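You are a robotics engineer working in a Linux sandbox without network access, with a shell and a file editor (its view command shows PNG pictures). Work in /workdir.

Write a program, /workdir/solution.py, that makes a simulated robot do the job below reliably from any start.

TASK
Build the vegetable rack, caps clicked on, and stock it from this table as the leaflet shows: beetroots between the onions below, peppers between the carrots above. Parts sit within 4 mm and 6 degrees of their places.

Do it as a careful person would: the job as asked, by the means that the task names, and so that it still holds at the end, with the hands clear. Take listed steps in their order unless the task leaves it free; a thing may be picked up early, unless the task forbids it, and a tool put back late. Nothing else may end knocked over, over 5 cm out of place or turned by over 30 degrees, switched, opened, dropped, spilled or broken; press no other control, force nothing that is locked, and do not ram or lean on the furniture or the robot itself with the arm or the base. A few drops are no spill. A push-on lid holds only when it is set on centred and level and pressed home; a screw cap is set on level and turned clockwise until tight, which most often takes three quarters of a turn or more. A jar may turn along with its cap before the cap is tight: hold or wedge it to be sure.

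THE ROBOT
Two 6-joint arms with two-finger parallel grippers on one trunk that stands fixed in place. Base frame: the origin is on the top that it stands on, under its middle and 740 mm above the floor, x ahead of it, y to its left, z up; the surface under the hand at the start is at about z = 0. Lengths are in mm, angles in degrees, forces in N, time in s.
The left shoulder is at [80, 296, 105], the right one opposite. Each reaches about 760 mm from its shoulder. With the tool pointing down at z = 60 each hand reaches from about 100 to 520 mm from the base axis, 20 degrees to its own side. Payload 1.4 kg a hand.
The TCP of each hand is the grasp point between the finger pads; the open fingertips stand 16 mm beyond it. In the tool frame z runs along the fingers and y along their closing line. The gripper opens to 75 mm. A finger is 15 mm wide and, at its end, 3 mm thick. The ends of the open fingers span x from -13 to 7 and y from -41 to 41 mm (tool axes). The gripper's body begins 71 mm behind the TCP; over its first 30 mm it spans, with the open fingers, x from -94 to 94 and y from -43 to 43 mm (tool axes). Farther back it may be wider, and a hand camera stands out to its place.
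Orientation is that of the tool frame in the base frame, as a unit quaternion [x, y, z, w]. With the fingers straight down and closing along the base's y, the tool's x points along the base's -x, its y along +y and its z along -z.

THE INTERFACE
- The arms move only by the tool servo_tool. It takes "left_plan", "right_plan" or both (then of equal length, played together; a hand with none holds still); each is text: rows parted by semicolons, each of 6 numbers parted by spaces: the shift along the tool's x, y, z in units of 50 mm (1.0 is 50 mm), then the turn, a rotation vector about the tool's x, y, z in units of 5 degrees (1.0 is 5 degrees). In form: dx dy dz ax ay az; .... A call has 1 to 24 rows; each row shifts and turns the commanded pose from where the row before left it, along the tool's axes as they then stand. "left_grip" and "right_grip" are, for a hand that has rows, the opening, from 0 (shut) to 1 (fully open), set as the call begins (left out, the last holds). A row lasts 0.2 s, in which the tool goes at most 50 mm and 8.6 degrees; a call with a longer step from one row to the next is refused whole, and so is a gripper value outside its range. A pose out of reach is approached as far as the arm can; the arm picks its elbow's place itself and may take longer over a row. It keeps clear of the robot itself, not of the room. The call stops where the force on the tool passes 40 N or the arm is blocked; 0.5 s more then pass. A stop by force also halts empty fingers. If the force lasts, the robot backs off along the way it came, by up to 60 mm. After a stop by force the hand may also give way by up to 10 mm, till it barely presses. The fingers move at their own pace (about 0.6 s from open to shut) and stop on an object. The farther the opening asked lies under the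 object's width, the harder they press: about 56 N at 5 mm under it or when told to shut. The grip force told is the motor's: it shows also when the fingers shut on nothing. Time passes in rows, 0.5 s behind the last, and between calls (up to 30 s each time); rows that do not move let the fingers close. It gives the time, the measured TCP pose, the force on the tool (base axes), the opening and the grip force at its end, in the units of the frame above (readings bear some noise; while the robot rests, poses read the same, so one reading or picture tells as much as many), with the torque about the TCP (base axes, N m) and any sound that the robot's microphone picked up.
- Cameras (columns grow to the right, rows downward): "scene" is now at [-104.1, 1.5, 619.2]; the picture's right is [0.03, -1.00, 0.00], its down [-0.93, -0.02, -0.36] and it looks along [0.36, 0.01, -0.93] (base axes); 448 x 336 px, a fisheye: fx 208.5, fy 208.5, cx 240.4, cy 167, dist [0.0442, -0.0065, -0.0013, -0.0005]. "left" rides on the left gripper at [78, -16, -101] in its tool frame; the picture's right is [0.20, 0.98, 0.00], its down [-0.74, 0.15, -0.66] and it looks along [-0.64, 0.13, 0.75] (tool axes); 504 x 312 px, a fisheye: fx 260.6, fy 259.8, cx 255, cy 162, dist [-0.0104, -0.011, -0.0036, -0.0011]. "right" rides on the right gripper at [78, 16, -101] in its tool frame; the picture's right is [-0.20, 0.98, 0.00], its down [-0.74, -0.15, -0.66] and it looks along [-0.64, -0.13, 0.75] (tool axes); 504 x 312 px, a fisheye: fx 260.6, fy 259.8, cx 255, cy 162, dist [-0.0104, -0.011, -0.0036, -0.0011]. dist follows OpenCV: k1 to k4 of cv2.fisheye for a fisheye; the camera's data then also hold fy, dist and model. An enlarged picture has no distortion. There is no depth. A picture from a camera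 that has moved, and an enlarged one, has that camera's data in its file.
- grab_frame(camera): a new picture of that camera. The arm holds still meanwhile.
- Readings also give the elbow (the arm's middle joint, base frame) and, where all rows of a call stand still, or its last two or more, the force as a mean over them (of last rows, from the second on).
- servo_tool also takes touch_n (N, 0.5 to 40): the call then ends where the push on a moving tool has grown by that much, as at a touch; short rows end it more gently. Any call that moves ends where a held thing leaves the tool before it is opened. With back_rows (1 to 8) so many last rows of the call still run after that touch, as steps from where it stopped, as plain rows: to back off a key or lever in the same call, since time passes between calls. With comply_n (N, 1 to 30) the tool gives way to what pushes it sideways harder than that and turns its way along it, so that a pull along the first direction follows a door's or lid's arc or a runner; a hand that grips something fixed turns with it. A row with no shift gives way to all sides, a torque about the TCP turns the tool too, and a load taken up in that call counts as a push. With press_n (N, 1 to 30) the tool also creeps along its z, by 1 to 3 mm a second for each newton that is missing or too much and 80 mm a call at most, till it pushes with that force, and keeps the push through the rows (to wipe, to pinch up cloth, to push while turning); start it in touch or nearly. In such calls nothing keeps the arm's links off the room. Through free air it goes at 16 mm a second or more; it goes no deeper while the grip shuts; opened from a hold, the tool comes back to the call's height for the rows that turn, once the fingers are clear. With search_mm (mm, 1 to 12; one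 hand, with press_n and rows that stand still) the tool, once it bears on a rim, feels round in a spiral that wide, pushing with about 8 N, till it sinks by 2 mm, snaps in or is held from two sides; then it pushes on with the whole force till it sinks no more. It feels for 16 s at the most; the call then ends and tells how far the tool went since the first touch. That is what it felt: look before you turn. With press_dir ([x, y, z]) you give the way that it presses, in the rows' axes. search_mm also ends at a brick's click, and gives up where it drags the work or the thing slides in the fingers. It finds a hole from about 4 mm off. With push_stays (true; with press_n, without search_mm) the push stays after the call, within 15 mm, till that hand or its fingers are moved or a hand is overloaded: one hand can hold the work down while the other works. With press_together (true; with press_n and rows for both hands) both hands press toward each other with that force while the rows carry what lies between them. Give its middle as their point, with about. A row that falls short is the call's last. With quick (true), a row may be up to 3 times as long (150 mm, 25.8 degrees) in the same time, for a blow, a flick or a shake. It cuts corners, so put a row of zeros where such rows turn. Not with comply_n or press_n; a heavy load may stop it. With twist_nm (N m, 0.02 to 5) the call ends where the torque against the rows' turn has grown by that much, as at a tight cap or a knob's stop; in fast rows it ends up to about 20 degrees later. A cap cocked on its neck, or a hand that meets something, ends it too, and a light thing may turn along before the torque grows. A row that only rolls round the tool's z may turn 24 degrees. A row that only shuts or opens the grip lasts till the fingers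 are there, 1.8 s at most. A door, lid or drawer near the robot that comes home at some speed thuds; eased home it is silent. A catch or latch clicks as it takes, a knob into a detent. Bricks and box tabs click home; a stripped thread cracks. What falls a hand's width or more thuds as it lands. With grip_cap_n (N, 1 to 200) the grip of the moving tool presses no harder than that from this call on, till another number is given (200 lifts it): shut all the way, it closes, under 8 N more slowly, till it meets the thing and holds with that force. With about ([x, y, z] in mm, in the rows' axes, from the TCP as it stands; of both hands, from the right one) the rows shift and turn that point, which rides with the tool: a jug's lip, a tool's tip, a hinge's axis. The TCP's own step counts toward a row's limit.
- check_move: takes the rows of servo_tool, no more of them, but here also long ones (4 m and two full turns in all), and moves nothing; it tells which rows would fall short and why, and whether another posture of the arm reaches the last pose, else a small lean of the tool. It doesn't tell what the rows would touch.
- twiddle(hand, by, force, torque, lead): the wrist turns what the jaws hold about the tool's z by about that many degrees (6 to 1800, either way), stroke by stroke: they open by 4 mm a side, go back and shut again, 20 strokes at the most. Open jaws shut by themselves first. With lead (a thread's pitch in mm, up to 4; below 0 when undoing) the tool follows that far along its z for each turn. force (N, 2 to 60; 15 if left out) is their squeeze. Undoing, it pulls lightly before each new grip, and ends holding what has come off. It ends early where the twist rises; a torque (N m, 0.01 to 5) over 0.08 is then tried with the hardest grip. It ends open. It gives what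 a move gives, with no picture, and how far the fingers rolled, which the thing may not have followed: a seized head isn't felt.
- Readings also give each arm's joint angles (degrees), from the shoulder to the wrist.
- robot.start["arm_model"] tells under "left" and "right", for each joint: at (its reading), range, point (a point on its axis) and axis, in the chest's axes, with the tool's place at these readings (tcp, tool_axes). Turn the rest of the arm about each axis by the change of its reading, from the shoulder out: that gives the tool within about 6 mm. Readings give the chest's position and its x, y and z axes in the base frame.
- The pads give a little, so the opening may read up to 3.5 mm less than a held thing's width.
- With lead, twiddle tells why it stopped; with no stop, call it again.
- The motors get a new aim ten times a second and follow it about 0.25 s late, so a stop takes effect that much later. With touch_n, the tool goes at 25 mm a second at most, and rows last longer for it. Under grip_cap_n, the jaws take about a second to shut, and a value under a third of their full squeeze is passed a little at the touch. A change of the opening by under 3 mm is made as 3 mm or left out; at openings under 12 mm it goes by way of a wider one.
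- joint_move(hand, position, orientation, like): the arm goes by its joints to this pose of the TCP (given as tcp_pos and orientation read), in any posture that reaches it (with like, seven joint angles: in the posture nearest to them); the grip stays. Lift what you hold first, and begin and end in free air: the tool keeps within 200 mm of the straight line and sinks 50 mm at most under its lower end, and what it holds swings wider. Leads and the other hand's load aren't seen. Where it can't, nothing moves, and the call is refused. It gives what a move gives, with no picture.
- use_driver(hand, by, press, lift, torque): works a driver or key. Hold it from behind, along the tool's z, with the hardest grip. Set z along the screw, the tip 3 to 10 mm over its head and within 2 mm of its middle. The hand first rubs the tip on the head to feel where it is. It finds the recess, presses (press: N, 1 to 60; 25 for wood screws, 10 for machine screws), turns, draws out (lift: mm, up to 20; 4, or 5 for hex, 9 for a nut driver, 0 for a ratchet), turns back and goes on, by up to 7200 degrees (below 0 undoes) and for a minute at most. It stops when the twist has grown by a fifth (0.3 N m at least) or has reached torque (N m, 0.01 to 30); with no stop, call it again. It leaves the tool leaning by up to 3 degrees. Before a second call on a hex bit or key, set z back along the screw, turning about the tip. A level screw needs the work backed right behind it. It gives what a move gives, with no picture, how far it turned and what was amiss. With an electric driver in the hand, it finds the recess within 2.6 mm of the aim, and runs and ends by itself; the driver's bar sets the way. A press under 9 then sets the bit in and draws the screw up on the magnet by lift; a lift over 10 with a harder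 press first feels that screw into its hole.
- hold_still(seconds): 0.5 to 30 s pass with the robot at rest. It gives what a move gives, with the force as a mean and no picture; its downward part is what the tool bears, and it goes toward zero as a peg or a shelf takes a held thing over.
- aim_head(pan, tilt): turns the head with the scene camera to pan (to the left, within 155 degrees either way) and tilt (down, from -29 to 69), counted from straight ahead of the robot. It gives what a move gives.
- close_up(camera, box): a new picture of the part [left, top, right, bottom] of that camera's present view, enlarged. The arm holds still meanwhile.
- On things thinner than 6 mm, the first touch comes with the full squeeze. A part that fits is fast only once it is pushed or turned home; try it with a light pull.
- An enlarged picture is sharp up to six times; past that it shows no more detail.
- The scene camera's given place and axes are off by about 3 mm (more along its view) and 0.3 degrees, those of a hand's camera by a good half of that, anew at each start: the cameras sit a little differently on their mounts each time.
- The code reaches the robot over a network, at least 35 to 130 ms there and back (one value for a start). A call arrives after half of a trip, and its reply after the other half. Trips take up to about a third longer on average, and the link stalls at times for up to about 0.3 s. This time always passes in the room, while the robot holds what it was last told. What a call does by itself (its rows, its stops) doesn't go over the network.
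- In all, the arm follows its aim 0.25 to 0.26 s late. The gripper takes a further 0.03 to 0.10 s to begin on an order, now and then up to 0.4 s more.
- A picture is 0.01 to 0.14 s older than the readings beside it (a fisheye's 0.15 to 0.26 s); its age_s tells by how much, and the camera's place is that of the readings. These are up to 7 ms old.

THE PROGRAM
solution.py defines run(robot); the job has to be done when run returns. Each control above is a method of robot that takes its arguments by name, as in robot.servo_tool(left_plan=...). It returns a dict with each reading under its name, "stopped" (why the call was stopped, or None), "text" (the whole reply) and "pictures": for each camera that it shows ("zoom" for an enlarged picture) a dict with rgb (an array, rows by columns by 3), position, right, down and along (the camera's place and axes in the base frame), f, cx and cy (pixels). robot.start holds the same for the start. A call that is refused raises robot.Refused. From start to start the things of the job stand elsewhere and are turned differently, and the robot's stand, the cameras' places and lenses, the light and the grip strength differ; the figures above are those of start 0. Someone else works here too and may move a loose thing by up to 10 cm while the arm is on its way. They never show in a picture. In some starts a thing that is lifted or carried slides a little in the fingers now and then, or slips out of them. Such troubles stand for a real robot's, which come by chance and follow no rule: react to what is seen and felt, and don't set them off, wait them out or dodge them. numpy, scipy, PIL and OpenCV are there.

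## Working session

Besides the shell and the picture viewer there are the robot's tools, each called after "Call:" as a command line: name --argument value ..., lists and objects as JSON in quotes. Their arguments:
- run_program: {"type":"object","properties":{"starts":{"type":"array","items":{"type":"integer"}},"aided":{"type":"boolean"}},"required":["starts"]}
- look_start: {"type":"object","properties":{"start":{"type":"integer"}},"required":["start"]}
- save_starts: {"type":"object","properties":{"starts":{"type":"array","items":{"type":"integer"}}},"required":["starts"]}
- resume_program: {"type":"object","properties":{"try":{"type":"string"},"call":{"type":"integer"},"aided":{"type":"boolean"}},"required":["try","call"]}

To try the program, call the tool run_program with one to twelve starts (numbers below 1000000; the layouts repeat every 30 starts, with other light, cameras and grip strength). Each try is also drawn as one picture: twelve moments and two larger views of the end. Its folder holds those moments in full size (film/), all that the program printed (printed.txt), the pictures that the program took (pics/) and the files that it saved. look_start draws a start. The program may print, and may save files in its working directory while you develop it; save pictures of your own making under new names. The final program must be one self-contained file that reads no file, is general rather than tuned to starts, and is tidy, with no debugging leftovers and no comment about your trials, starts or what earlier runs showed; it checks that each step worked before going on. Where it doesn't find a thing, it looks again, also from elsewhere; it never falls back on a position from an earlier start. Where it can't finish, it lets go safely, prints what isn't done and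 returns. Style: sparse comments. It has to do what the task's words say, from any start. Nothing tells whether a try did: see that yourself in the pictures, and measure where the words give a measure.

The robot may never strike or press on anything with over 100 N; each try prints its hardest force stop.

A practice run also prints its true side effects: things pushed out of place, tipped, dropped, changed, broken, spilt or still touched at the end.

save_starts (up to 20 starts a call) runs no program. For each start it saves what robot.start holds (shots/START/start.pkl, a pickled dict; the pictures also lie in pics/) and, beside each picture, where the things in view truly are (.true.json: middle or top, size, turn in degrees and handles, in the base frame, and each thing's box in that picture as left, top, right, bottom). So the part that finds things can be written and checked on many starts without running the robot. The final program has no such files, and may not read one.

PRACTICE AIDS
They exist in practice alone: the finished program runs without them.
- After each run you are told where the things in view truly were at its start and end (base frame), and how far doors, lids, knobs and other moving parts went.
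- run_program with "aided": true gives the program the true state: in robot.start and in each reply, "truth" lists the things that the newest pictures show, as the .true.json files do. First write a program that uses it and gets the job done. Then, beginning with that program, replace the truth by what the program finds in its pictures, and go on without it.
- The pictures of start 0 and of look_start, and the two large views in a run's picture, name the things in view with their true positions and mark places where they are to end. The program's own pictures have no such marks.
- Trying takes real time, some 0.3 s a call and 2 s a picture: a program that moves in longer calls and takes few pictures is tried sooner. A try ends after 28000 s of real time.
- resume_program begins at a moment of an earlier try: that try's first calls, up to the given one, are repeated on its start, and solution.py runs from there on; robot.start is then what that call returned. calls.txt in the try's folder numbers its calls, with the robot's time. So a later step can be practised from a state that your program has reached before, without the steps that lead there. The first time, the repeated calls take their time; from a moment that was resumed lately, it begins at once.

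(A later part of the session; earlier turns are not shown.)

```bash
cd /workdir; for s in 30 32 34; do echo == $s; grep -E 'TAKE|PLACED|MEND|NUDGE|SETB|HUNT' runs/023_start$s/log.txt | sed 's/array//g' | cut -c1-170 | grep -v -E 'TAKE.*(onion|beet|post)' ; done
```

```text
== 30
[92 153s] PLACED onion (328.9 -10.8 29.2 h0.0 t0.0) local [ 1.3 -2.1  0. ] misfit 0.61 TRUE (([-0.7, -2.5,  0. ]), -108.0, 16)
[115 198s] PLACED onion (259.6 -9.9 29.2 h0.0 t0.0) local [-1.1 -0.4  0. ] misfit 0.30 TRUE (([ 0.9, -0.4,  0. ]), 154.0, 16)
[137 236s] PLACED onion (320.0 -155.7 29.2 h0.0 t0.0) local [1.8 0.4 0. ] misfit 0.47 TRUE (([1.1, 2.5, 0. ]), -168.0, 16)
[163 283s] PLACED onion (250.3 -155.4 29.3 h0.0 t0.0) local [-1.1  2.4  0. ] misfit 0.67 TRUE (([-1.2,  0.4,  0. ]), 14.0, 16)
[203 338s] PLACED beetroot (323.0 -84.3 27.3 h0.0 t0.0) local [0.3 0.8 0. ] misfit 0.23 TRUE (([0.2, 1. , 0. ]), 92.0, 0)
[227 385s] PLACED beetroot (253.5 -81.1 27.4 h-0.0 t0.0) local [0.6 1.9 0. ] misfit 0.49 TRUE (([0.7, 2. , 0. ]), -118.0, 0)
[245 394s] TAKE right cap (411.6 -172.5 0.0 h0.0 t0.0) -> (160.0 90.0 0.0 h50.0 t0.0) SPOT cost 2.3 11.7 pitch 75 75 [ 19  21 103  41  92   9] [75 27 95 45 96 25]
[268 443s] PLACED cap (157.5 88.5 -0.1 h0.0 t0.1) local LOOSE misfit -1.00 TRUE None
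[287 451s] TAKE right carrot (418.1 -53.7 14.0 h92.5 t90.0) -> (340.0 -390.0 18.0 h180.0 t90.0) SPOT cost 3.9 11.9 pitch 83 83 [ 23  30  91  56  83 112] [-14  29  92  66 
[310 504s] PLACED carrot (340.1 -389.8 18.0 h170.7 t90.0) local LOOSE misfit -1.00 TRUE ([342.0, -392.0, 18.0], ([ 1.9, -2.2, -0. ]), 1.0, 9)
[349 558s] SETBACK the hand is held up
[386 594s] SETBACK out of reach
[464 685s] PLACED post (334.2 -211.6 12.6 h87.5 t0.0) local [0. 0. 0.] misfit 0.00 TRUE (([0.1, 0.6, 0. ]), 149.0, 0)
[561 807s] PLACED post (233.7 -207.4 12.6 h87.5 t0.0) local [0. 0. 0.] misfit 0.00 TRUE (([0.7, 0.6, 0. ]), -160.0, 0)
[621 886s] PLACED post (344.7 40.9 12.6 h87.5 t0.0) local [0. 0. 0.] misfit 0.00 TRUE (([-0.6, -1.6,  0. ]), -143.0, 0)
[654 934s] PLACED post (245.2 45.5 12.6 h87.5 t0.0) local [0. 0. 0.] misfit 0.00 TRUE (([ 0.9, -1.5,  0. ]), -153.0, 0)
[675 942s] TAKE left yellow (325.2 191.5 0.1 h1.4 t0.0) -> (289.1 -83.2 127.4 h87.5 t0.0) slot cost 1.8 3.1 pitch 64 64 [ 11  29  85  66  64 -76] [ 52   7  86  67 105  48
[685 967s] SETBACK no free way
[737 1032s] PLACED yellow (289.1 -83.1 127.8 h87.7 t0.1) local [0.1 0.2 0.4] misfit 0.07 TRUE (([0. , 0. , 0.3]), 88.0, 0)
[748 1039s] HUNT
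[791 1158s] TAKE right cap (156.8 88.3 0.0 h0.0 t0.0) -> (333.9 -211.3 191.2 h-2.4 t0.0) slot cost 3.0 4.2 pitch 60 60 [ 75  14 116  20  87  -4] [ 21 -11  97  67 101  21]
[831 1232s] PLACED cap (334.0 -211.3 191.1 h87.6 t0.1) local [0. 0. 0.] misfit 0.00 TRUE None
[831 1232s] TAKE left cap (428.7 73.5 0.0 h0.0 t0.0) -> (344.7 41.4 191.3 h-22.4 t0.1) slot cost 3.0 4.9 pitch 60 60 [ 32  21 107  23  91   2] [ 46  10  76  67 101  21]
[864 1287s] PLACED cap (344.9 41.0 191.2 h87.5 t0.1) local [0. 0. 0.] misfit 0.00 TRUE (([ 0.3, -0.6,  1.5]), -74.0, 0)
[864 1287s] TAKE right cap (455.7 -190.6 0.0 h0.0 t0.0) -> (245.0 45.4 191.4 h37.5 t0.1) slot cost 3.3 5.5 pitch 60 60 [  9  25 100  40  64 -58] [ 64  11  74  67 103  24]
[901 1350s] PLACED cap (244.2 45.5 191.6 h87.6 t0.2) local [0. 0. 0.] misfit 0.00 TRUE (([  1.3, -99.4,   1.5]), -75.0, 0)
[901 1350s] TAKE right cap (540.0 -18.0 0.0 h0.0 t0.0) -> (233.8 -207.3 191.6 h7.6 t0.2) slot cost 4.0 7.5 pitch 55 55 [30 44 73 29 90  0] [ 35 -34 111  71 105  24]
[944 1414s] PLACED cap (233.4 -207.0 191.0 h87.4 t0.1) local [0. 0. 0.] misfit 0.00 TRUE (([ -0.1, -99.7,   1.5]), -119.0, 1)
[953 1420s] TAKE right carrot (340.1 -390.3 18.0 h-178.1 t90.0) -> (258.3 -81.5 145.5 h45.1 t90.2) slot cost 1.0 7.7 pitch 60 60 [-27 -15 142  27  75 -29] [ 32 -13 110  6
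[976 1463s] PLACED carrot (258.3 -79.4 145.4 h-93.0 t89.9) local [ -0.2 -19.8   2. ] misfit 4.98 TRUE (([  0. , -18.9,   1.4]), 87.0, 9)
[976 1463s] TAKE right carrot (478.9 -48.7 14.0 h-92.6 t90.0) -> (338.3 -85.5 145.7 h7.6 t90.1) slot cost 1.5 3.5 pitch 73 73 [ 37  41  75  51 100 -54] [ 46   9  90  69 1
[999 1500s] PLACED carrot (339.1 -83.7 145.6 h-95.4 t89.7) local [ 0.2 -0.5  1. ] misfit 0.27 TRUE (([ 0. ,  1. , -0.3]), 87.0, 10)
[1010 1509s] MEND carrot [ -0.2 -18.8   1.3] misfit 4.70 0 TRUE (([  0. , -18.9,   1.9]), 88.0, 10)
[1010 1509s] NUDGE [ -0.2 -18.8   1.3]
[1022 1541s] NUDGED True [-0.  0. -0.] ([245.0, -81.0, 144.0], ([ 5.5, -0.5, -1.5]), 87.0, 9)
[1035 1548s] MEND carrot [-0.  -6.2  1.7] misfit 1.61 1 TRUE (([ 0. , -5.9,  1.7]), 87.0, 9)
[1035 1548s] NUDGE [-0.  -6.2  1.7]
[1047 1580s] NUDGED True [ 0.2 -0.4 -0.1] ([241.0, -82.0, 144.0], ([ 3.1, -1.3, -1.2]), 86.0, 9)
[1059 1587s] TAKE right pepper (342.5 -307.0 42.0 h0.0 t0.0) -> (285.3 -127.1 169.5 h37.4 t0.2) slot cost 0.2 0.3 pitch 70 70 [ -2  -4 126  38  89  -2] [37 -6 99 67 89 -1
[1084 1633s] PLACED pepper (286.5 -126.7 169.7 h0.0 t0.0) local [ 0.4 -1.3 -0. ] misfit 0.35 TRUE (([ 0. , -1.3,  0. ]), 61.0, 3)
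[1084 1633s] TAKE right pepper (226.9 -468.4 42.0 h0.0 t0.0) -> (289.3 -39.1 169.7 h47.3 t0.0) slot cost 0.7 0.7 pitch 60 60 [-38 -19 140  37 110  38] [48 -2 97 55 90  1]
[1110 1678s] PLACED pepper (288.5 -36.6 169.8 h0.0 t0.1) local [ 2.1  1.4 -0. ] misfit 0.63 TRUE (([ 5.1, -1.3,  0. ]), 112.0, 3)
[1123 1686s] MEND pepper [ 4.6 -0.2 -0. ] misfit 1.14 0 TRUE (([ 5.1, -1.3,  0. ]), 112.0, 3)
[1123 1686s] TAKE right pepper (290.6 -34.0 169.9 h0.0 t0.1) -> (290.2 -38.6 169.9 h47.4 t0.0) slot cost 0.5 0.5 pitch 60 60 [48 -1 96 55 89 -2] [48 -2 97 55 90  1]
[1143 1718s] PLACED pepper (290.6 -36.2 169.5 h0.0 t0.1) local [2.3 0.3 0. ] misfit 0.58 TRUE (([ 4.1, -3.3,  0. ]), 110.0, 3)
[1157 1726s] MEND pepper [ 4.3 -2.   0. ] misfit 1.20 1 TRUE (([ 4.1, -3.3,  0. ]), 110.0, 3)
[1157 1726s] TAKE right pepper (293.5 -34.2 169.6 h0.1 t0.1) -> (291.2 -38.4 169.5 h47.5 t0.1) slot cost 0.5 0.5 pitch 60 60 [47  0 96 55 88 -2] [48 -2 97 55 90  0]
[1181 1763s] PLACED pepper (292.4 -36.9 169.5 h0.0 t0.1) local [ 1.6 -1.3 -0. ] misfit 0.52 TRUE (([ 3.1, -3.4,  0. ]), 107.0, 3)
[1194 1771s] MEND pepper [ 3.4 -3.9 -0. ] misfit 1.29 2 TRUE (([ 3.1, -3.4,  0. ]), 107.0, 3)
[1194 1771s] TAKE right pepper (295.3 -35.3 169.5 h0.0 t0.2) -> (291.3 -38.5 169.6 h47.5 t0.1) slot cost 0.5 0.5 pitch 60 60 [49  0 95 55 94  8] [48 -1 97 55 90  0]
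[1216 1807s] PLACED pepper (292.9 -37.1 169.5 h0.0 t0.1) local [ 1.6 -1.5  0. ] misfit 0.54 TRUE (([ 3.2, -5.4,  0. ]), 115.0, 3)
[1228 1814s] MEND pepper [ 3.4 -3.9  0. ] misfit 1.30 3 TRUE (([ 3.2, -5.4,  0. ]), 115.0, 3)
[1228 1814s] TAKE right pepper (295.2 -35.2 169.5 h0.1 t0.1) -> (291.2 -38.4 169.5 h47.6 t0.1) slot cost 0.5 0.5 pitch 60 60 [49  0 96 55 94  8] [48 -1 97 55 90  0]
[1250 1849s] PLACED pepper (291.7 -37.3 169.3 h-0.0 t0.1) local [ 1.1 -0.8  0.1] misfit 0.34 TRUE (([ 3.1, -3.4,  0. ]), 124.0, 3)
== 32
[66 112s] HUNT
[91 159s] PLACED onion (290.9 -418.1 29.0 h-0.0 t0.0) local [-0.2 -0.7 -0. ] misfit 0.18 TRUE (([-1.9, -0.1,  0. ]), -79.0, 16)
[112 192s] PLACED onion (223.0 -421.4 29.0 h-0.0 t0.0) local [-0.2 -0.8 -0. ] misfit 0.22 TRUE (([-1.4, -1.1,  0. ]), -58.0, 16)
[135 236s] PLACED onion (284.3 -271.9 29.0 h-0.0 t0.0) local [ 0.1 -1.4  0. ] misfit 0.35 TRUE (([1.3, 0.1, 0. ]), 132.0, 16)
[159 276s] PLACED onion (218.0 -276.1 29.0 h-0.0 t0.0) local [-0.8 -3.   0. ] misfit 0.78 TRUE (([-2.2, -1.7,  0. ]), -98.0, 16)
[196 323s] PLACED beetroot (288.1 -344.5 27.0 h0.0 t0.0) local [ 0.4 -1.7  0. ] misfit 0.43 TRUE (([ 0.1, -2.1,  0. ]), -150.0, 0)
[217 357s] PLACED beetroot (219.7 -348.3 27.0 h0.0 t0.0) local [ 0.  -1.1  0. ] misfit 0.28 TRUE (([-0.3, -0.9,  0. ]), -49.0, 0)
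[236 366s] TAKE right carrot (410.1 -356.4 14.0 h80.9 t90.0) -> (220.0 -690.0 18.0 h180.0 t90.0) SPOT cost 0.1 12.8 pitch 90 90 [  1  23 100  57  90 -82] [-76  31  86  63
[257 422s] PLACED carrot (219.7 -692.6 18.0 h177.6 t90.0) local LOOSE misfit -1.00 TRUE ([219.0, -689.0, 18.0], ([-0.7,  3.6, -0. ]), 1.0, 9)
[276 435s] TAKE right carrot (487.6 -352.8 14.0 h-96.4 t90.0) -> (460.0 -390.0 14.0 h-90.0 t90.0) SPOT cost 0.1 12.2 pitch 90 90 [ -4  38  78  65  90 -90] [ -10   32   87
[296 477s] PLACED carrot (459.0 -389.9 14.0 h-91.8 t89.9) local LOOSE misfit -1.00 TRUE ([458.0, -385.0, 14.0], ([-1. ,  4.9,  0. ]), 91.0, 9)
[347 548s] PLACED post (209.0 -475.5 12.1 h92.9 t0.0) local [0. 0. 0.] misfit 0.00 TRUE (([-0.1, -1.3,  0. ]), 113.0, 0)
[383 601s] PLACED post (196.4 -222.8 12.0 h92.9 t0.0) local [0. 0. 0.] misfit 0.00 TRUE (([-0.7,  0.5,  0. ]), -117.0, 0)
[413 647s] PLACED post (308.9 -470.6 12.1 h92.8 t0.0) local [0. 0. 0.] misfit 0.00 TRUE (([ 0.7, -0.5,  0. ]), -157.0, 0)
[448 697s] PLACED post (296.3 -217.9 11.9 h92.8 t0.0) local [0. 0. 0.] misfit 0.00 TRUE (([0.1, 0.3, 0. ]), -116.0, 0)
[467 704s] TAKE right yellow (321.6 -88.3 -0.0 h176.5 t0.1) -> (252.7 -346.7 126.7 h92.8 t0.0) slot cost 2.4 4.3 pitch 55 55 [ 20  30  86  54  56 -61] [-52 -13 107  69  6
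[503 767s] PLACED yellow (253.1 -347.0 126.3 h92.8 t0.2) local [-0.3 -0.3 -0.4] misfit 0.12 TRUE (([ 0. ,  0. , -0.7]), 93.0, 0)
[512 774s] TAKE right cap (433.6 -222.7 0.0 h0.0 t0.0) -> (309.4 -470.7 190.1 h-17.1 t0.1) slot cost 3.1 4.3 pitch 60 60 [ 16  14 116  26 107  32] [-37  -8  95  66  81 -1
[544 828s] PLACED cap (309.6 -470.8 189.7 h92.8 t0.2) local [0. 0. 0.] misfit 0.00 TRUE None
[544 828s] TAKE right cap (391.5 -471.5 0.0 h0.0 t0.0) -> (297.1 -218.2 189.2 h2.8 t0.2) slot cost 3.7 5.1 pitch 60 60 [-35  27  96  61  61 -96] [ 23 -19 103  68 100  17]
[587 888s] PLACED cap (296.5 -218.1 189.5 h92.8 t0.1) local [0. 0. 0.] misfit 0.00 TRUE None
[587 888s] TAKE right cap (525.9 -246.8 0.0 h0.0 t0.0) -> (208.9 -475.6 189.9 h-77.2 t0.1) slot cost 4.9 8.1 pitch 45 45 [  5  20 117  -1  87  -3] [-33 -33 116  62 120  3
[637 960s] PLACED cap (209.5 -475.9 189.6 h92.8 t0.1) local [0. 0. 0.] misfit 0.00 TRUE None
[637 960s] TAKE right cap (473.8 -549.7 0.0 h0.0 t0.0) -> (197.3 -223.2 189.3 h22.8 t0.1) slot cost 4.2 8.6 pitch 50 50 [-37  29 100  19  68 -30] [ 35 -48 118  71  97   9
[649 985s] SETBACK no free way
[695 1051s] PLACED cap (196.9 -223.0 188.9 h92.8 t0.6) local [0. 0. 0.] misfit 0.00 TRUE (([  0.1, -98.7,   1.5]), -127.0, 0)
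[702 1056s] TAKE right carrot (459.0 -390.4 14.0 h-88.6 t90.0) -> (241.4 -347.7 144.1 h-33.9 t89.9) slot cost 2.0 12.0 pitch 71 71 [-21  21 105  36  90  66] [-35 -29 121 
[727 1102s] PLACED carrot (243.5 -347.5 144.3 h-55.4 t90.0) local [ -0.  -40.2   0. ] misfit 10.06 TRUE (([  0. , -40.9,  -1.5]), 93.0, 9)
[727 1102s] TAKE right carrot (217.3 -692.4 18.0 h179.8 t90.0) -> (303.2 -344.6 144.3 h-71.3 t89.9) slot cost 1.7 3.5 pitch 73 73 [-62  24 100  41  98 -65] [  -8  -22  11
[755 1147s] PLACED carrot (305.2 -343.2 144.2 h-83.5 t89.7) local [ 0.2 -2.   1.1] misfit 0.58 TRUE (([ 0. , -2. , -1.7]), 94.0, 9)
[764 1156s] MEND carrot [  0.  -39.9  -0.7] misfit 9.98 0 TRUE (([  0. , -39.9,  -1.5]), 93.0, 9)
[764 1156s] NUDGE [  0.  -39.9  -0.7]
[777 1193s] NUDGED True [0.1 0.2 0.1] ([210.0, -348.0, 144.0], ([ 6.4,  1.2, -0.2]), 92.0, 9)
[789 1199s] MEND carrot [ 0.1 -9.9 -2.4] misfit 2.54 1 TRUE (([ 0. , -9.8, -2.9]), 92.0, 9)
[789 1199s] NUDGE [ 0.1 -9.9 -2.4]
[799 1229s] NUDGED True [ 0.2 -0.   0. ] ([204.0, -348.0, 144.0], ([ 2.2,  1.8, -0.1]), 93.0, 9)
[811 1236s] MEND carrot [ 0.2 -4.4 -2. ] misfit 1.21 2 TRUE (([ 0. , -3.9, -1.6]), 93.0, 9)
[811 1236s] NUDGE [ 0.2 -4.4 -2. ]
[823 1267s] NUDGED True [0.2 0.  0. ] ([203.0, -348.0, 144.0], ([ 1.5,  2.1, -0.4]), 93.0, 9)
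[835 1274s] TAKE right pepper (240.9 -594.0 42.0 h0.0 t0.0) -> (253.7 -391.1 168.4 h-27.0 t0.1) slot cost 0.5 0.6 pitch 60 60 [-62   2 123  27  80 -19] [-24 -30 118  63  
[863 1328s] PLACED pepper (259.2 -391.6 168.6 h-0.0 t0.1) local [-0.9 -5.7  0. ] misfit 1.44 TRUE (([-2.3, -4.6,  0. ]), 51.0, 3)
[863 1328s] TAKE right pepper (162.3 -776.9 42.0 h0.0 t0.0) -> (248.8 -303.1 168.6 h3.1 t0.0) slot cost 1.0 1.1 pitch 50 50 [-76  24  99  17 100  10] [ -4 -45 127  60  86
[888 1370s] PLACED pepper (251.1 -302.1 168.7 h0.0 t0.0) local [ 0.6 -0.9  0.1] misfit 0.27 TRUE (([-0.1, -3.3,  0. ]), 91.0, 3)
[898 1376s] MEND pepper [-0.7 -5.   0. ] misfit 1.27 0 TRUE (([-2.4, -5.6,  0. ]), 51.0, 3)
[898 1376s] TAKE right pepper (260.2 -391.2 168.5 h-0.3 t0.1) -> (255.1 -390.7 168.5 h-27.2 t0.1) slot cost 0.5 0.5 pitch 60 60 [-26 -29 117  62  88  -5] [-24 -30 118  63
[918 1409s] PLACED pepper (257.8 -391.7 168.5 h-0.0 t0.1) local [-1.1 -2.6 -0.1] misfit 0.72 TRUE (([-2.3, -3.6,  0. ]), 44.0, 3)
[930 1417s] MEND pepper [-0.4 -3.6 -0. ] misfit 0.91 1 TRUE (([-2.3, -3.6,  0. ]), 44.0, 3)
[930 1417s] TAKE right pepper (258.9 -390.9 168.4 h-0.0 t0.2) -> (255.2 -390.7 168.4 h-27.2 t0.1) slot cost 0.5 0.5 pitch 60 60 [-26 -29 117  63  87  -5] [-24 -30 118  63
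[952 1453s] PLACED pepper (254.9 -390.1 168.5 h-0.0 t0.1) local [ 0.4  0.2 -0.1] misfit 0.11 TRUE (([-1.2, -2.6,  0. ]), 37.0, 3)
[965 1461s] MEND pepper [ 1.  -3.4  0.1] misfit 0.88 0 TRUE (([ 0.9, -3.4,  0. ]), 91.0, 3)
[965 1461s] TAKE right pepper (254.3 -301.5 168.4 h-0.1 t0.1) -> (251.0 -302.6 168.3 h2.8 t0.1) slot cost 0.6 0.7 pitch 60 60 [ -1 -34 119  66  90  -1] [ -2 -35 120  66  
[986 1496s] PLACED pepper (253.1 -302.0 168.4 h0.0 t0.0) local [ 0.5 -2.1  0.1] misfit 0.55 TRUE (([-0.1, -3.3,  0. ]), 93.0, 3)
[999 1503s] MEND pepper [ 0.9 -3.8  0.2] misfit 0.98 1 TRUE (([-0.1, -3.3,  0. ]), 93.0, 3)
[999 1503s] TAKE right pepper (254.9 -301.7 168.4 h0.0 t0.1) -> (251.1 -302.7 168.2 h2.8 t0.1) slot cost 0.6 0.7 pitch 60 60 [ -1 -34 119  66  90  -1] [ -2 -35 120  66  8
[1020 1538s] PLACED pepper (253.1 -303.5 168.4 h0.0 t0.0) local [-1.  -2.   0.1] misfit 0.57 TRUE (([-1. , -1.3,  0. ]), 96.0, 3)
== 34
[69 120s] PLACED onion (319.5 -264.6 28.9 h0.0 t0.0) local [0.4 0.6 0. ] misfit 0.18 TRUE (([-1.4, -1.4,  0. ]), -5.0, 16)
[92 160s] PLACED onion (254.0 -256.5 28.9 h-0.0 t0.0) local [-0.8 -1.3  0. ] misfit 0.39 TRUE (([ 0. , -0.5,  0. ]), 155.0, 16)
[118 199s] PLACED onion (300.7 -410.9 28.9 h-0.0 t0.0) local [-1.  -1.3  0. ] misfit 0.41 TRUE (([-0. ,  0.5,  0. ]), 165.0, 16)
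[140 232s] PLACED onion (235.8 -401.3 28.9 h0.0 t0.0) local [-0.6 -3.7  0. ] misfit 0.95 TRUE (([-0.2, -1.9,  0. ]), 156.0, 16)
[179 283s] PLACED beetroot (313.5 -338.1 26.9 h0.0 t0.0) local [ 0.1 -3.8  0. ] misfit 0.96 TRUE (([-0.7, -4.5,  0. ]), -166.0, 0)
[205 323s] PLACED beetroot (242.8 -329.1 26.9 h0.0 t0.0) local [-1.1 -0.7  0. ] misfit 0.32 TRUE (([-0.6, -0.8,  0. ]), -76.0, 0)
[221 331s] MEND beetroot [ 0.5 -3.8  0. ] misfit 0.96 0 TRUE (([-0.7, -4.5,  0. ]), -166.0, 0)
[245 369s] PLACED beetroot (313.3 -339.0 26.9 h-0.0 t0.0) local [-0.8 -3.7  0. ] misfit 0.96 TRUE (([-0.7, -4.5,  0. ]), -166.0, 0)
[261 377s] TAKE right carrot (416.8 -366.9 14.0 h84.1 t90.0) -> (460.0 -90.0 14.0 h-90.0 t90.0) SPOT cost 0.1 13.8 pitch 82 82 [-10  23 100  57  98  84] [ 28  42  71  65 
[286 433s] PLACED carrot (459.6 -90.1 14.0 h-89.1 t89.9) local LOOSE misfit -1.00 TRUE ([455.0, -90.0, 14.0], ([-4.6,  0.1,  0. ]), 90.0, 9)
[339 506s] PLACED post (208.6 -450.9 11.9 h81.9 t0.0) local [0. 0. 0.] misfit 0.00 TRUE (([-0.7, -0.2,  0. ]), 131.0, 0)
[418 604s] PLACED post (343.4 -214.7 11.8 h81.9 t0.0) local [0. 0. 0.] misfit 0.00 TRUE (([-0.2, -0.9,  0. ]), -109.0, 0)
[451 652s] PLACED post (244.6 -200.6 11.8 h81.9 t0.0) local [0. 0. 0.] misfit 0.00 TRUE (([-0.1, -0.9,  0. ]), -129.0, 0)
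[487 702s] PLACED post (307.7 -465.1 11.9 h81.9 t0.0) local [0. 0. 0.] misfit 0.00 TRUE (([-0.9,  0.8,  0. ]), -179.0, 0)
[508 713s] TAKE right yellow (267.5 -77.6 -0.1 h179.9 t0.1) -> (276.1 -332.8 126.5 h81.8 t0.0) slot cost 1.8 4.3 pitch 59 60 [ 67 -23 143  31  83 -22] [ 29 -17 109  67 11
[546 772s] PLACED yellow (275.9 -332.9 126.5 h81.8 t0.2) local [-0.3  0.1 -0. ] misfit 0.07 TRUE (([0. , 0. , 0.3]), -98.0, 0)
[556 780s] TAKE right cap (463.7 -483.5 0.0 h0.0 t0.0) -> (343.1 -214.7 189.9 h1.8 t0.2) slot cost 3.1 4.2 pitch 60 60 [-20  26  99  32 109  36] [ 21 -10  97  65  99  16]
[599 847s] PLACED cap (343.7 -214.8 189.3 h81.8 t0.2) local [0. 0. 0.] misfit 0.00 TRUE (([-0.2, -0.9,  0.5]), -52.0, 0)
[599 847s] TAKE right cap (407.6 -477.5 0.0 h0.0 t0.0) -> (307.5 -465.2 190.1 h-18.2 t0.2) slot cost 3.3 4.4 pitch 60 60 [-20  22 104  44 118  67] [-36 -10  97  65  82 -1
[638 903s] PLACED cap (307.3 -465.2 190.2 h81.6 t0.3) local [0. 0. 0.] misfit 0.00 TRUE (([0.1, 0.9, 0.5]), -16.0, 0)
[638 903s] TAKE right cap (435.6 -212.6 0.0 h0.0 t0.0) -> (208.4 -450.5 189.8 h-38.4 t0.3) slot cost 3.3 5.7 pitch 60 60 [ 21  22 104  44 118  68] [-47 -29 109  71  87  -
[680 964s] PLACED cap (208.2 -451.4 189.3 h81.6 t0.4) local [0. 0. 0.] misfit 0.00 TRUE (([0.2, 0.9, 0.5]), -75.0, 0)
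[680 964s] TAKE right cap (509.9 -240.7 0.0 h0.0 t0.0) -> (245.0 -201.0 188.6 h1.6 t0.4) slot cost 3.5 6.5 pitch 55 55 [ 12  25 104  22 108  28] [ 40 -30 110  71 111  33]
[717 1020s] PLACED cap (244.3 -200.7 189.0 h81.8 t0.5) local [0. 0. 0.] misfit 0.00 TRUE (([-253.8,    0.8,    0.5]), -75.0, 0)
[727 1026s] TAKE right carrot (484.3 -354.7 14.0 h-88.9 t90.0) -> (264.4 -331.4 143.8 h-19.8 t89.9) slot cost 2.1 11.9 pitch 73 73 [-15  24 102  38  86  74] [-24 -30 122 
[753 1072s] PLACED carrot (265.1 -330.1 143.7 h56.6 t90.0) local [ -0.1 -38.3   1.3] misfit 9.58 TRUE (([  0. , -39.1,  -1.5]), 81.0, 9)
[753 1072s] TAKE right carrot (458.7 -89.6 14.0 h-88.9 t90.0) -> (325.9 -340.3 144.2 h-20.6 t89.9) slot cost 1.5 3.1 pitch 73 72 [ 35  31  91  44  98 -60] [ -2 -17 115  6
[784 1123s] PLACED carrot (329.5 -339.8 143.9 h-93.0 t89.7) local [ 0.5 -3.4  0.8] misfit 0.87 TRUE (([ 0. , -1.5,  0.2]), 82.0, 9)
[795 1133s] MEND carrot [ 0.5 -3.6  0.1] misfit 0.90 0 TRUE (([ 0. , -1.5,  0.2]), 82.0, 9)
[795 1133s] NUDGE [ 0.5 -3.6  0.1]
[795 1133s] NUDGED False [ 0.5 -3.6  0.1] ([324.0, -340.0, 145.0], ([-5.9,  0.9,  0.9]), 82.0, 9)
[795 1133s] MEND carrot [ 0.5 -3.6  0.1] misfit 0.90 1 TRUE (([ 0. , -1.5,  0.2]), 82.0, 9)
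[795 1133s] NUDGE [ 0.5 -3.6  0.1]
[795 1133s] NUDGED False [ 0.5 -3.6  0.1] ([324.0, -340.0, 145.0], ([-5.9,  0.9,  0.9]), 82.0, 9)
[795 1133s] MEND carrot [ -0.1 -38.7  -0.8] misfit 9.67 0 TRUE (([  0. , -38. ,  -0.7]), 81.0, 9)
[795 1133s] NUDGE [ -0.1 -38.7  -0.8]
[807 1168s] NUDGED True [ 0.3 -0.2 -0.1] ([229.0, -327.0, 144.0], ([ 1.6, -0.9,  0.1]), 81.0, 9)
[817 1175s] MEND carrot [ 0.3 -7.9 -0.9] misfit 2.00 1 TRUE (([ 0. , -7.7, -0.9]), 81.0, 9)
[817 1175s] NUDGE [ 0.3 -7.9 -0.9]
[827 1201s] NUDGED True [ 0.2 -0.4 -0.3] ([226.0, -327.0, 144.0], ([ 0.6, -1.2,  0.2]), 81.0, 9)
[837 1208s] MEND carrot [ 0.2 -5.6 -0.9] misfit 1.41 2 TRUE (([ 0. , -4.7, -1.3]), 81.0, 9)
[837 1208s] NUDGE [ 0.2 -5.6 -0.9]
[847 1234s] NUDGED True [ 0.1 -0.3 -0.3] ([223.0, -326.0, 144.0], ([-2.4, -0.5,  0.2]), 81.0, 9)
[857 1241s] TAKE right pepper (159.2 -737.6 42.0 h0.0 t0.0) -> (268.3 -376.3 168.1 h-18.2 t0.4) slot cost 0.5 0.5 pitch 60 60 [-77  22  99  30  92   2] [-20 -29 117  62  
[884 1289s] PLACED pepper (274.3 -377.6 168.2 h-0.0 t0.0) local [-0.6 -6.4 -0.1] misfit 1.62 TRUE (([-0.7, -5.3,  0. ]), 54.0, 3)
[884 1289s] TAKE right pepper (252.9 -564.1 42.0 h0.0 t0.0) -> (280.6 -289.0 168.1 h1.8 t0.5) slot cost 0.5 0.5 pitch 60 59 [-56  -3 128  27  83 -15] [  4 -29 117  62  91
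[913 1337s] PLACED pepper (283.5 -288.6 168.1 h-0.0 t0.0) local [ 0.7 -1.4  0.1] misfit 0.39 TRUE (([-0.2, -2.9,  0. ]), 75.0, 2)
[925 1343s] MEND pepper [-0.6 -4.2 -0.1] misfit 1.05 0 TRUE (([-0.7, -5.3,  0. ]), 54.0, 3)
[925 1343s] TAKE right pepper (273.8 -377.5 168.1 h0.0 t0.3) -> (269.7 -376.2 168.1 h-18.2 t0.4) slot cost 0.5 0.5 pitch 60 60 [-19 -27 116  62  91   1] [-19 -29 117  62 
[946 1377s] PLACED pepper (274.0 -380.1 168.1 h-0.0 t0.0) local [-3.4 -4.9 -0.1] misfit 1.49 TRUE (([-3.5, -6.7,  0. ]), 56.0, 2)
[959 1384s] MEND pepper [-3.2 -4.4 -0.1] misfit 1.36 1 TRUE (([-3.5, -6.7,  0. ]), 56.0, 2)
[959 1384s] TAKE right pepper (273.8 -380.0 168.1 h-0.0 t0.1) -> (269.9 -376.2 168.1 h-18.2 t0.4) slot cost 0.5 0.5 pitch 60 60 [-20 -27 116  62  91   0] [-19 -29 117  62
[981 1419s] PLACED pepper (274.4 -378.2 168.1 h-0.0 t0.0) local [-1.3 -5.  -0.1] misfit 1.30 TRUE (([-1.7, -5.4,  0. ]), 58.0, 2)
```

```bash
cd /workdir; for s in 39 48 51 55; do echo == $s; grep -E 'PLACED|MEND|NUDGED|SETB|HUNT' runs/023_start$s/log.txt | sed 's/array//g; s/ ([-0-9. ht]*) local//' | cut -c1-130 | grep -v -E 'PLACED (post|yellow)' ; done
```

```text
== 39
[89 154s] PLACED onion [-0.3 -1.6  0. ] misfit 0.40 TRUE (([-1.6,  0. ,  0. ]), -98.0, 16)
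[114 201s] PLACED onion [-0.9 -2.6  0. ] misfit 0.69 TRUE (([ 0.5, -1.7,  0. ]), 162.0, 16)
[139 244s] PLACED onion [ 1.4 -0.7  0. ] misfit 0.39 TRUE (([1.4, 0.5, 0. ]), -149.0, 16)
[163 290s] PLACED onion [-0.2  1.9  0. ] misfit 0.49 TRUE (([0.6, 0.1, 0. ]), 41.0, 16)
[201 342s] PLACED beetroot [-1.6  0.1 -0. ] misfit 0.41 TRUE (([-1.4, -2.1,  0. ]), -109.0, 0)
[222 379s] PLACED beetroot [-1.7  0.   0. ] misfit 0.42 TRUE (([-0.8,  0.4,  0. ]), -79.0, 0)
[262 440s] PLACED carrot LOOSE misfit -1.00 TRUE ([217.0, 269.0, 14.0], ([-3.6,  1.2,  0.1]), 90.0, 9)
[569 851s] PLACED cap [0. 0. 0.] misfit 0.00 TRUE (([ 0.5, -0. ,  1.5]), -4.0, 0)
[603 907s] PLACED cap [0. 0. 0.] misfit 0.00 TRUE (([  -1.8, -124.5, -189.5]), -78.0, 0)
[641 971s] PLACED cap [0. 0. 0.] misfit 0.00 TRUE (([-252.5, -100. ,    1.5]), -4.0, 0)
[680 1037s] PLACED cap [0. 0. 0.] misfit 0.00 TRUE (([ 0.6, -0.3,  1.5]), -90.0, 0)
[715 1091s] PLACED carrot [ -0.3 -20.    1.4] misfit 5.02 TRUE (([  0. , -19.6,  -1.3]), 96.0, 9)
[741 1138s] PLACED carrot [ 0.3 -1.4 -0.3] misfit 0.37 TRUE (([-1. , -0.4, -0.1]), 98.0, 9)
[754 1147s] MEND carrot [ -0.2 -18.1  -0.5] misfit 4.53 0 TRUE (([  0. , -19.7,  -0.3]), 96.0, 9)
[766 1180s] NUDGED True [0.1 0.1 0.1] ([188.0, -27.0, 144.0], ([ 1. ,  0.8, -0.1]), 97.0, 9)
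[779 1187s] MEND carrot [ 0.1 -5.2 -0.6] misfit 1.31 1 TRUE (([ 0. , -5.6, -0.6]), 97.0, 9)
[791 1217s] NUDGED True [ 0.2 -0.4  0.1] ([185.0, -27.0, 144.0], ([-0.2,  1.3,  0.1]), 96.0, 9)
[825 1265s] PLACED pepper [ 1.9 -3.4 -0. ] misfit 0.97 TRUE (([ 0.5, -1.7,  0. ]), 61.0, 3)
[849 1310s] PLACED pepper [ 1.4 -3.1 -0. ] misfit 0.84 TRUE (([ 1. , -2.5,  0. ]), 141.0, 2)
[862 1318s] MEND pepper [-0.3 -3.3 -0. ] misfit 0.84 0 TRUE (([ 0.5, -1.7,  0. ]), 61.0, 3)
[881 1352s] PLACED pepper [ 1.6 -3.  -0. ] misfit 0.85 TRUE (([-0.5, -1.6,  0. ]), 57.0, 3)
[894 1360s] MEND pepper [-0.5 -3.5 -0. ] misfit 0.89 1 TRUE (([-0.5, -1.6,  0. ]), 57.0, 3)
[916 1396s] PLACED pepper [ 0.1 -3.3 -0. ] misfit 0.82 TRUE (([-1.6, -2.5,  0. ]), 64.0, 3)
[930 1403s] MEND pepper [-1.6 -4.2 -0. ] misfit 1.13 2 TRUE (([-1.6, -2.5,  0. ]), 64.0, 3)
[951 1439s] PLACED pepper [ 1.4 -3.5 -0. ] misfit 0.94 TRUE (([-0.5, -1.6,  0. ]), 71.0, 3)
== 48
[99 170s] PLACED onion [ 0.3 -0.4 -0. ] misfit 0.13 TRUE (([-0.3, -1.8,  0. ]), -15.0, 16)
[125 221s] PLACED onion [-1.4 -1.  -0. ] misfit 0.43 TRUE (([0.5, 1.1, 0. ]), 145.0, 16)
[151 262s] PLACED onion [-0.6 -0.7  0. ] misfit 0.23 TRUE (([ 1.6, -0.7,  0. ]), 145.0, 16)
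[177 302s] PLACED onion [ 1.5 -3.2  0. ] misfit 0.88 TRUE (([ 1.2, -2.6,  0. ]), 175.0, 16)
[217 357s] PLACED beetroot [-1.2 -0.6 -0. ] misfit 0.35 TRUE (([-0.1, -0.5,  0. ]), 133.0, 0)
[241 401s] PLACED beetroot [ 1.3 -0.3  0. ] misfit 0.34 TRUE (([1. , 0.2, 0. ]), -116.0, 0)
[279 463s] PLACED carrot LOOSE misfit -1.00 TRUE ([342.0, 147.0, 14.0], ([ 2.5, -2.7, -0. ]), 90.0, 9)
[526 802s] SETBACK the fingers missed the cap
[572 864s] PLACED cap [0. 0. 0.] misfit 0.00 TRUE (([ 1.2, -0.6,  0.5]), 136.0, 0)
[578 879s] SETBACK the cap is not where it was
[591 887s] HUNT
[629 962s] PLACED cap [0. 0. 0.] misfit 0.00 TRUE None
[635 978s] SETBACK the cap is not where it was
[652 999s] SETBACK the cap is not where it was
[664 1008s] HUNT
[755 1227s] PLACED cap [0. 0. 0.] misfit 0.00 TRUE (([-0.3,  0.3,  0.5]), -52.0, 0)
[755 1227s] SETBACK a cap is not to be found
[770 1237s] HUNT
[819 1336s] PLACED cap [0. 0. 0.] misfit 0.00 TRUE None
[856 1388s] PLACED carrot [ -0.1 -19.3   2.9] misfit 4.87 TRUE (([ -1. , -17.7,   0.5]), 107.0, 10)
[881 1432s] PLACED carrot [ 0.1 -2.2  1.8] misfit 0.71 TRUE (([ 0. , -1.2,  0. ]), 107.0, 10)
[897 1442s] MEND carrot [ -0.1 -19.1   0.7] misfit 4.79 0 TRUE (([ -1. , -18.7,   0.2]), 107.0, 10)
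[897 1442s] NUDGED False [ -0.1 -19.1   0.7] ([148.0, 54.0, 145.0], ([ 2.8, -0.9, -0.2]), 107.0, 10)
[922 1481s] PLACED carrot [-0.1  1.2  0.6] misfit 0.34 TRUE (([-1. ,  0.3, -0.3]), 107.0, 10)
[963 1538s] PLACED pepper [ 0.6 -1.5 -0. ] misfit 0.39 TRUE (([-0.9,  0.1,  0. ]), 84.0, 3)
[994 1594s] PLACED pepper [-1.7 -1.7 -0.2] misfit 0.60 TRUE (([ 0.9, -0.1,  0. ]), 144.0, 3)
== 51
[96 164s] PLACED onion [-0.1  1.5  0. ] misfit 0.38 TRUE (([1.9, 2.4, 0. ]), 113.0, 16)
[116 199s] PLACED onion [1. 0. 0.] misfit 0.26 TRUE (([0.3, 1.5, 0. ]), -68.0, 16)
[139 236s] PLACED onion [ 3.1 -0.5 -0. ] misfit 0.79 TRUE (([2.8, 0.4, 0. ]), 172.0, 16)
[161 278s] PLACED onion [ 3.4  1.4 -0. ] misfit 0.92 TRUE (([ 3.1, -1.5,  0. ]), 36.0, 16)
[175 286s] MEND onion [ 3.8  0.9 -0. ] misfit 0.97 0 TRUE (([ 3.1, -1.5,  0. ]), 36.0, 16)
[196 321s] PLACED onion [ 0.3 -0.4 -0. ] misfit 0.12 TRUE (([ 1.1, -1.5,  0. ]), 68.0, 16)
[211 329s] MEND onion [ 3.3 -0.1 -0. ] misfit 0.82 0 TRUE (([2.8, 0.4, 0. ]), 172.0, 16)
[230 360s] PLACED onion [ 1.7 -0.1 -0. ] misfit 0.42 TRUE (([1.8, 0.5, 0. ]), 175.0, 16)
[267 408s] PLACED beetroot [ 1.5 -0.2  0. ] misfit 0.38 TRUE (([0.8, 1. , 0. ]), 1.0, 0)
[288 440s] PLACED beetroot [ 2.8 -0.3 -0. ] misfit 0.70 TRUE (([2.2, 0.9, 0. ]), 82.0, 0)
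[306 448s] MEND beetroot [ 3.3  0.2 -0. ] misfit 0.84 0 TRUE (([2.2, 0.9, 0. ]), 82.0, 0)
[327 483s] PLACED beetroot [ 1.2 -2.   0. ] misfit 0.59 TRUE (([0.2, 0. , 0. ]), 113.0, 0)
[368 540s] PLACED carrot LOOSE misfit -1.00 TRUE ([277.0, -633.0, 18.0], ([-5.3, -2.5,  0. ]), 0.0, 9)
[647 918s] PLACED cap [0. 0. 0.] misfit 0.00 TRUE None
[683 970s] PLACED cap [0. 0. 0.] misfit 0.00 TRUE None
[722 1028s] PLACED cap [0. 0. 0.] misfit 0.00 TRUE None
[760 1088s] PLACED cap [0. 0. 0.] misfit 0.00 TRUE (([ 0.3, -0.4,  0.5]), -36.0, 0)
[791 1138s] PLACED carrot [ -0.1 -38.5   6.1] misfit 9.74 TRUE (([ -1. , -38. ,   1.4]), 91.0, 10)
[816 1176s] PLACED carrot [ 0.3 -1.7  4. ] misfit 1.08 TRUE (([ 0. , -2.1,  3.2]), 93.0, 10)
[827 1185s] MEND carrot [ -0.  -37.8   2.5] misfit 9.47 0 TRUE (([ -1. , -39. ,   1.4]), 91.0, 10)
[842 1223s] NUDGED True [ 0.2 -0.2 -0.1] ([228.0, -242.0, 145.0], ([ 0.4, -4. ,  0.7]), 91.0, 10)
[854 1230s] MEND carrot [ 0.2 -5.5 -1.7] misfit 1.43 1 TRUE (([-1. , -4.9, -1.4]), 91.0, 10)
[865 1258s] NUDGED True [ 0.6 -0.8 -0.4] ([225.0, -241.0, 145.0], ([-1.1, -3.2,  0.9]), 91.0, 10)
[877 1264s] MEND carrot [ 0.4 -0.8  4.1] misfit 1.05 0 TRUE (([ 0. , -2.1,  3.2]), 93.0, 10)
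[877 1264s] MEND carrot [ 0.4 -0.8  4.1] misfit 1.05 1 TRUE (([ 0. , -2.1,  3.2]), 93.0, 10)
[877 1264s] MEND carrot [ 0.4 -0.8  4.1] misfit 1.05 2 TRUE (([ 0. , -2.1,  3.2]), 93.0, 10)
[886 1288s] SETBACK no free way
[914 1328s] PLACED pepper [ 0.8 -0.8 -0.1] misfit 0.28 TRUE (([ 1.9, -3.5,  0. ]), 91.0, 3)
[941 1373s] PLACED pepper [1.2 1.3 0. ] misfit 0.44 TRUE (([ 0. , -0.5,  0. ]), 42.0, 3)
== 55
[47 72s] SETBACK the green basket is not where it was
[130 194s] PLACED onion [0.5 1.4 0. ] misfit 0.38 TRUE (([ 0.2, -0.5,  0. ]), -127.0, 16)
[152 230s] PLACED onion [ 0.3  4.2 -0. ] misfit 1.04 TRUE (([1. , 3.4, 0. ]), 103.0, 16)
[174 267s] PLACED onion [-0.9  0.1  0. ] misfit 0.21 TRUE (([-1.1,  2.6,  0. ]), 113.0, 16)
[198 312s] PLACED onion [0.3 1.1 0. ] misfit 0.28 TRUE (([-0.8,  1.6,  0. ]), -147.0, 16)
[216 321s] MEND onion [ 0.4  3.5 -0. ] misfit 0.89 0 TRUE (([1. , 3.4, 0. ]), 103.0, 16)
[236 358s] PLACED onion [-1.1  3.1 -0. ] misfit 0.83 TRUE (([-1.1,  2.5,  0. ]), 95.0, 16)
[274 407s] PLACED beetroot [-0.   2.7  0. ] misfit 0.67 TRUE (([0.2, 1. , 0. ]), 82.0, 0)
[297 448s] PLACED beetroot [-1.8  0.9  0. ] misfit 0.50 TRUE (([-1.2,  1. ,  0. ]), -59.0, 0)
[337 502s] PLACED cap LOOSE misfit -1.00 TRUE None
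[379 571s] PLACED carrot LOOSE misfit -1.00 TRUE ([164.0, 149.0, 14.0], ([ 6.3, -3.9, -0. ]), 0.0, 9)
[685 973s] PLACED cap [0. 0. 0.] misfit 0.00 TRUE (([-0.2, -0.4,  0.5]), -146.0, 0)
[722 1031s] PLACED cap [0. 0. 0.] misfit 0.00 TRUE (([ 0.3, -1.4,  0.5]), -61.0, 0)
[759 1085s] PLACED cap [0. 0. 0.] misfit 0.00 TRUE (([-0.3,  0.4,  0.5]), 168.0, 0)
[791 1136s] PLACED cap [0. 0. 0.] misfit 0.00 TRUE (([ 0.1, -0.6,  1.5]), 172.0, 0)
[832 1193s] PLACED carrot [0.3 0.7 1.1] misfit 0.34 TRUE (([ 0. ,  0. , -0.3]), 2.0, 9)
[862 1248s] PLACED carrot [ 0.1 -0.5  1.4] misfit 0.38 TRUE (([ 0. ,  0. , -1.7]), 1.0, 10)
[899 1299s] PLACED pepper [-1.1  0.5  0.1] misfit 0.30 TRUE (([0. , 1.5, 0. ]), 102.0, 3)
[922 1341s] PLACED pepper [-1.5  3.  -0.1] misfit 0.83 TRUE (([0.1, 2.5, 0. ]), 132.0, 3)
[936 1348s] MEND pepper [ 0.1  3.  -0.1] misfit 0.75 0 TRUE (([0.1, 2.5, 0. ]), 132.0, 3)
[955 1379s] PLACED pepper [-1.4  0.5 -0.1] misfit 0.36 TRUE (([-1. ,  1.2,  0. ]), 133.0, 3)
```

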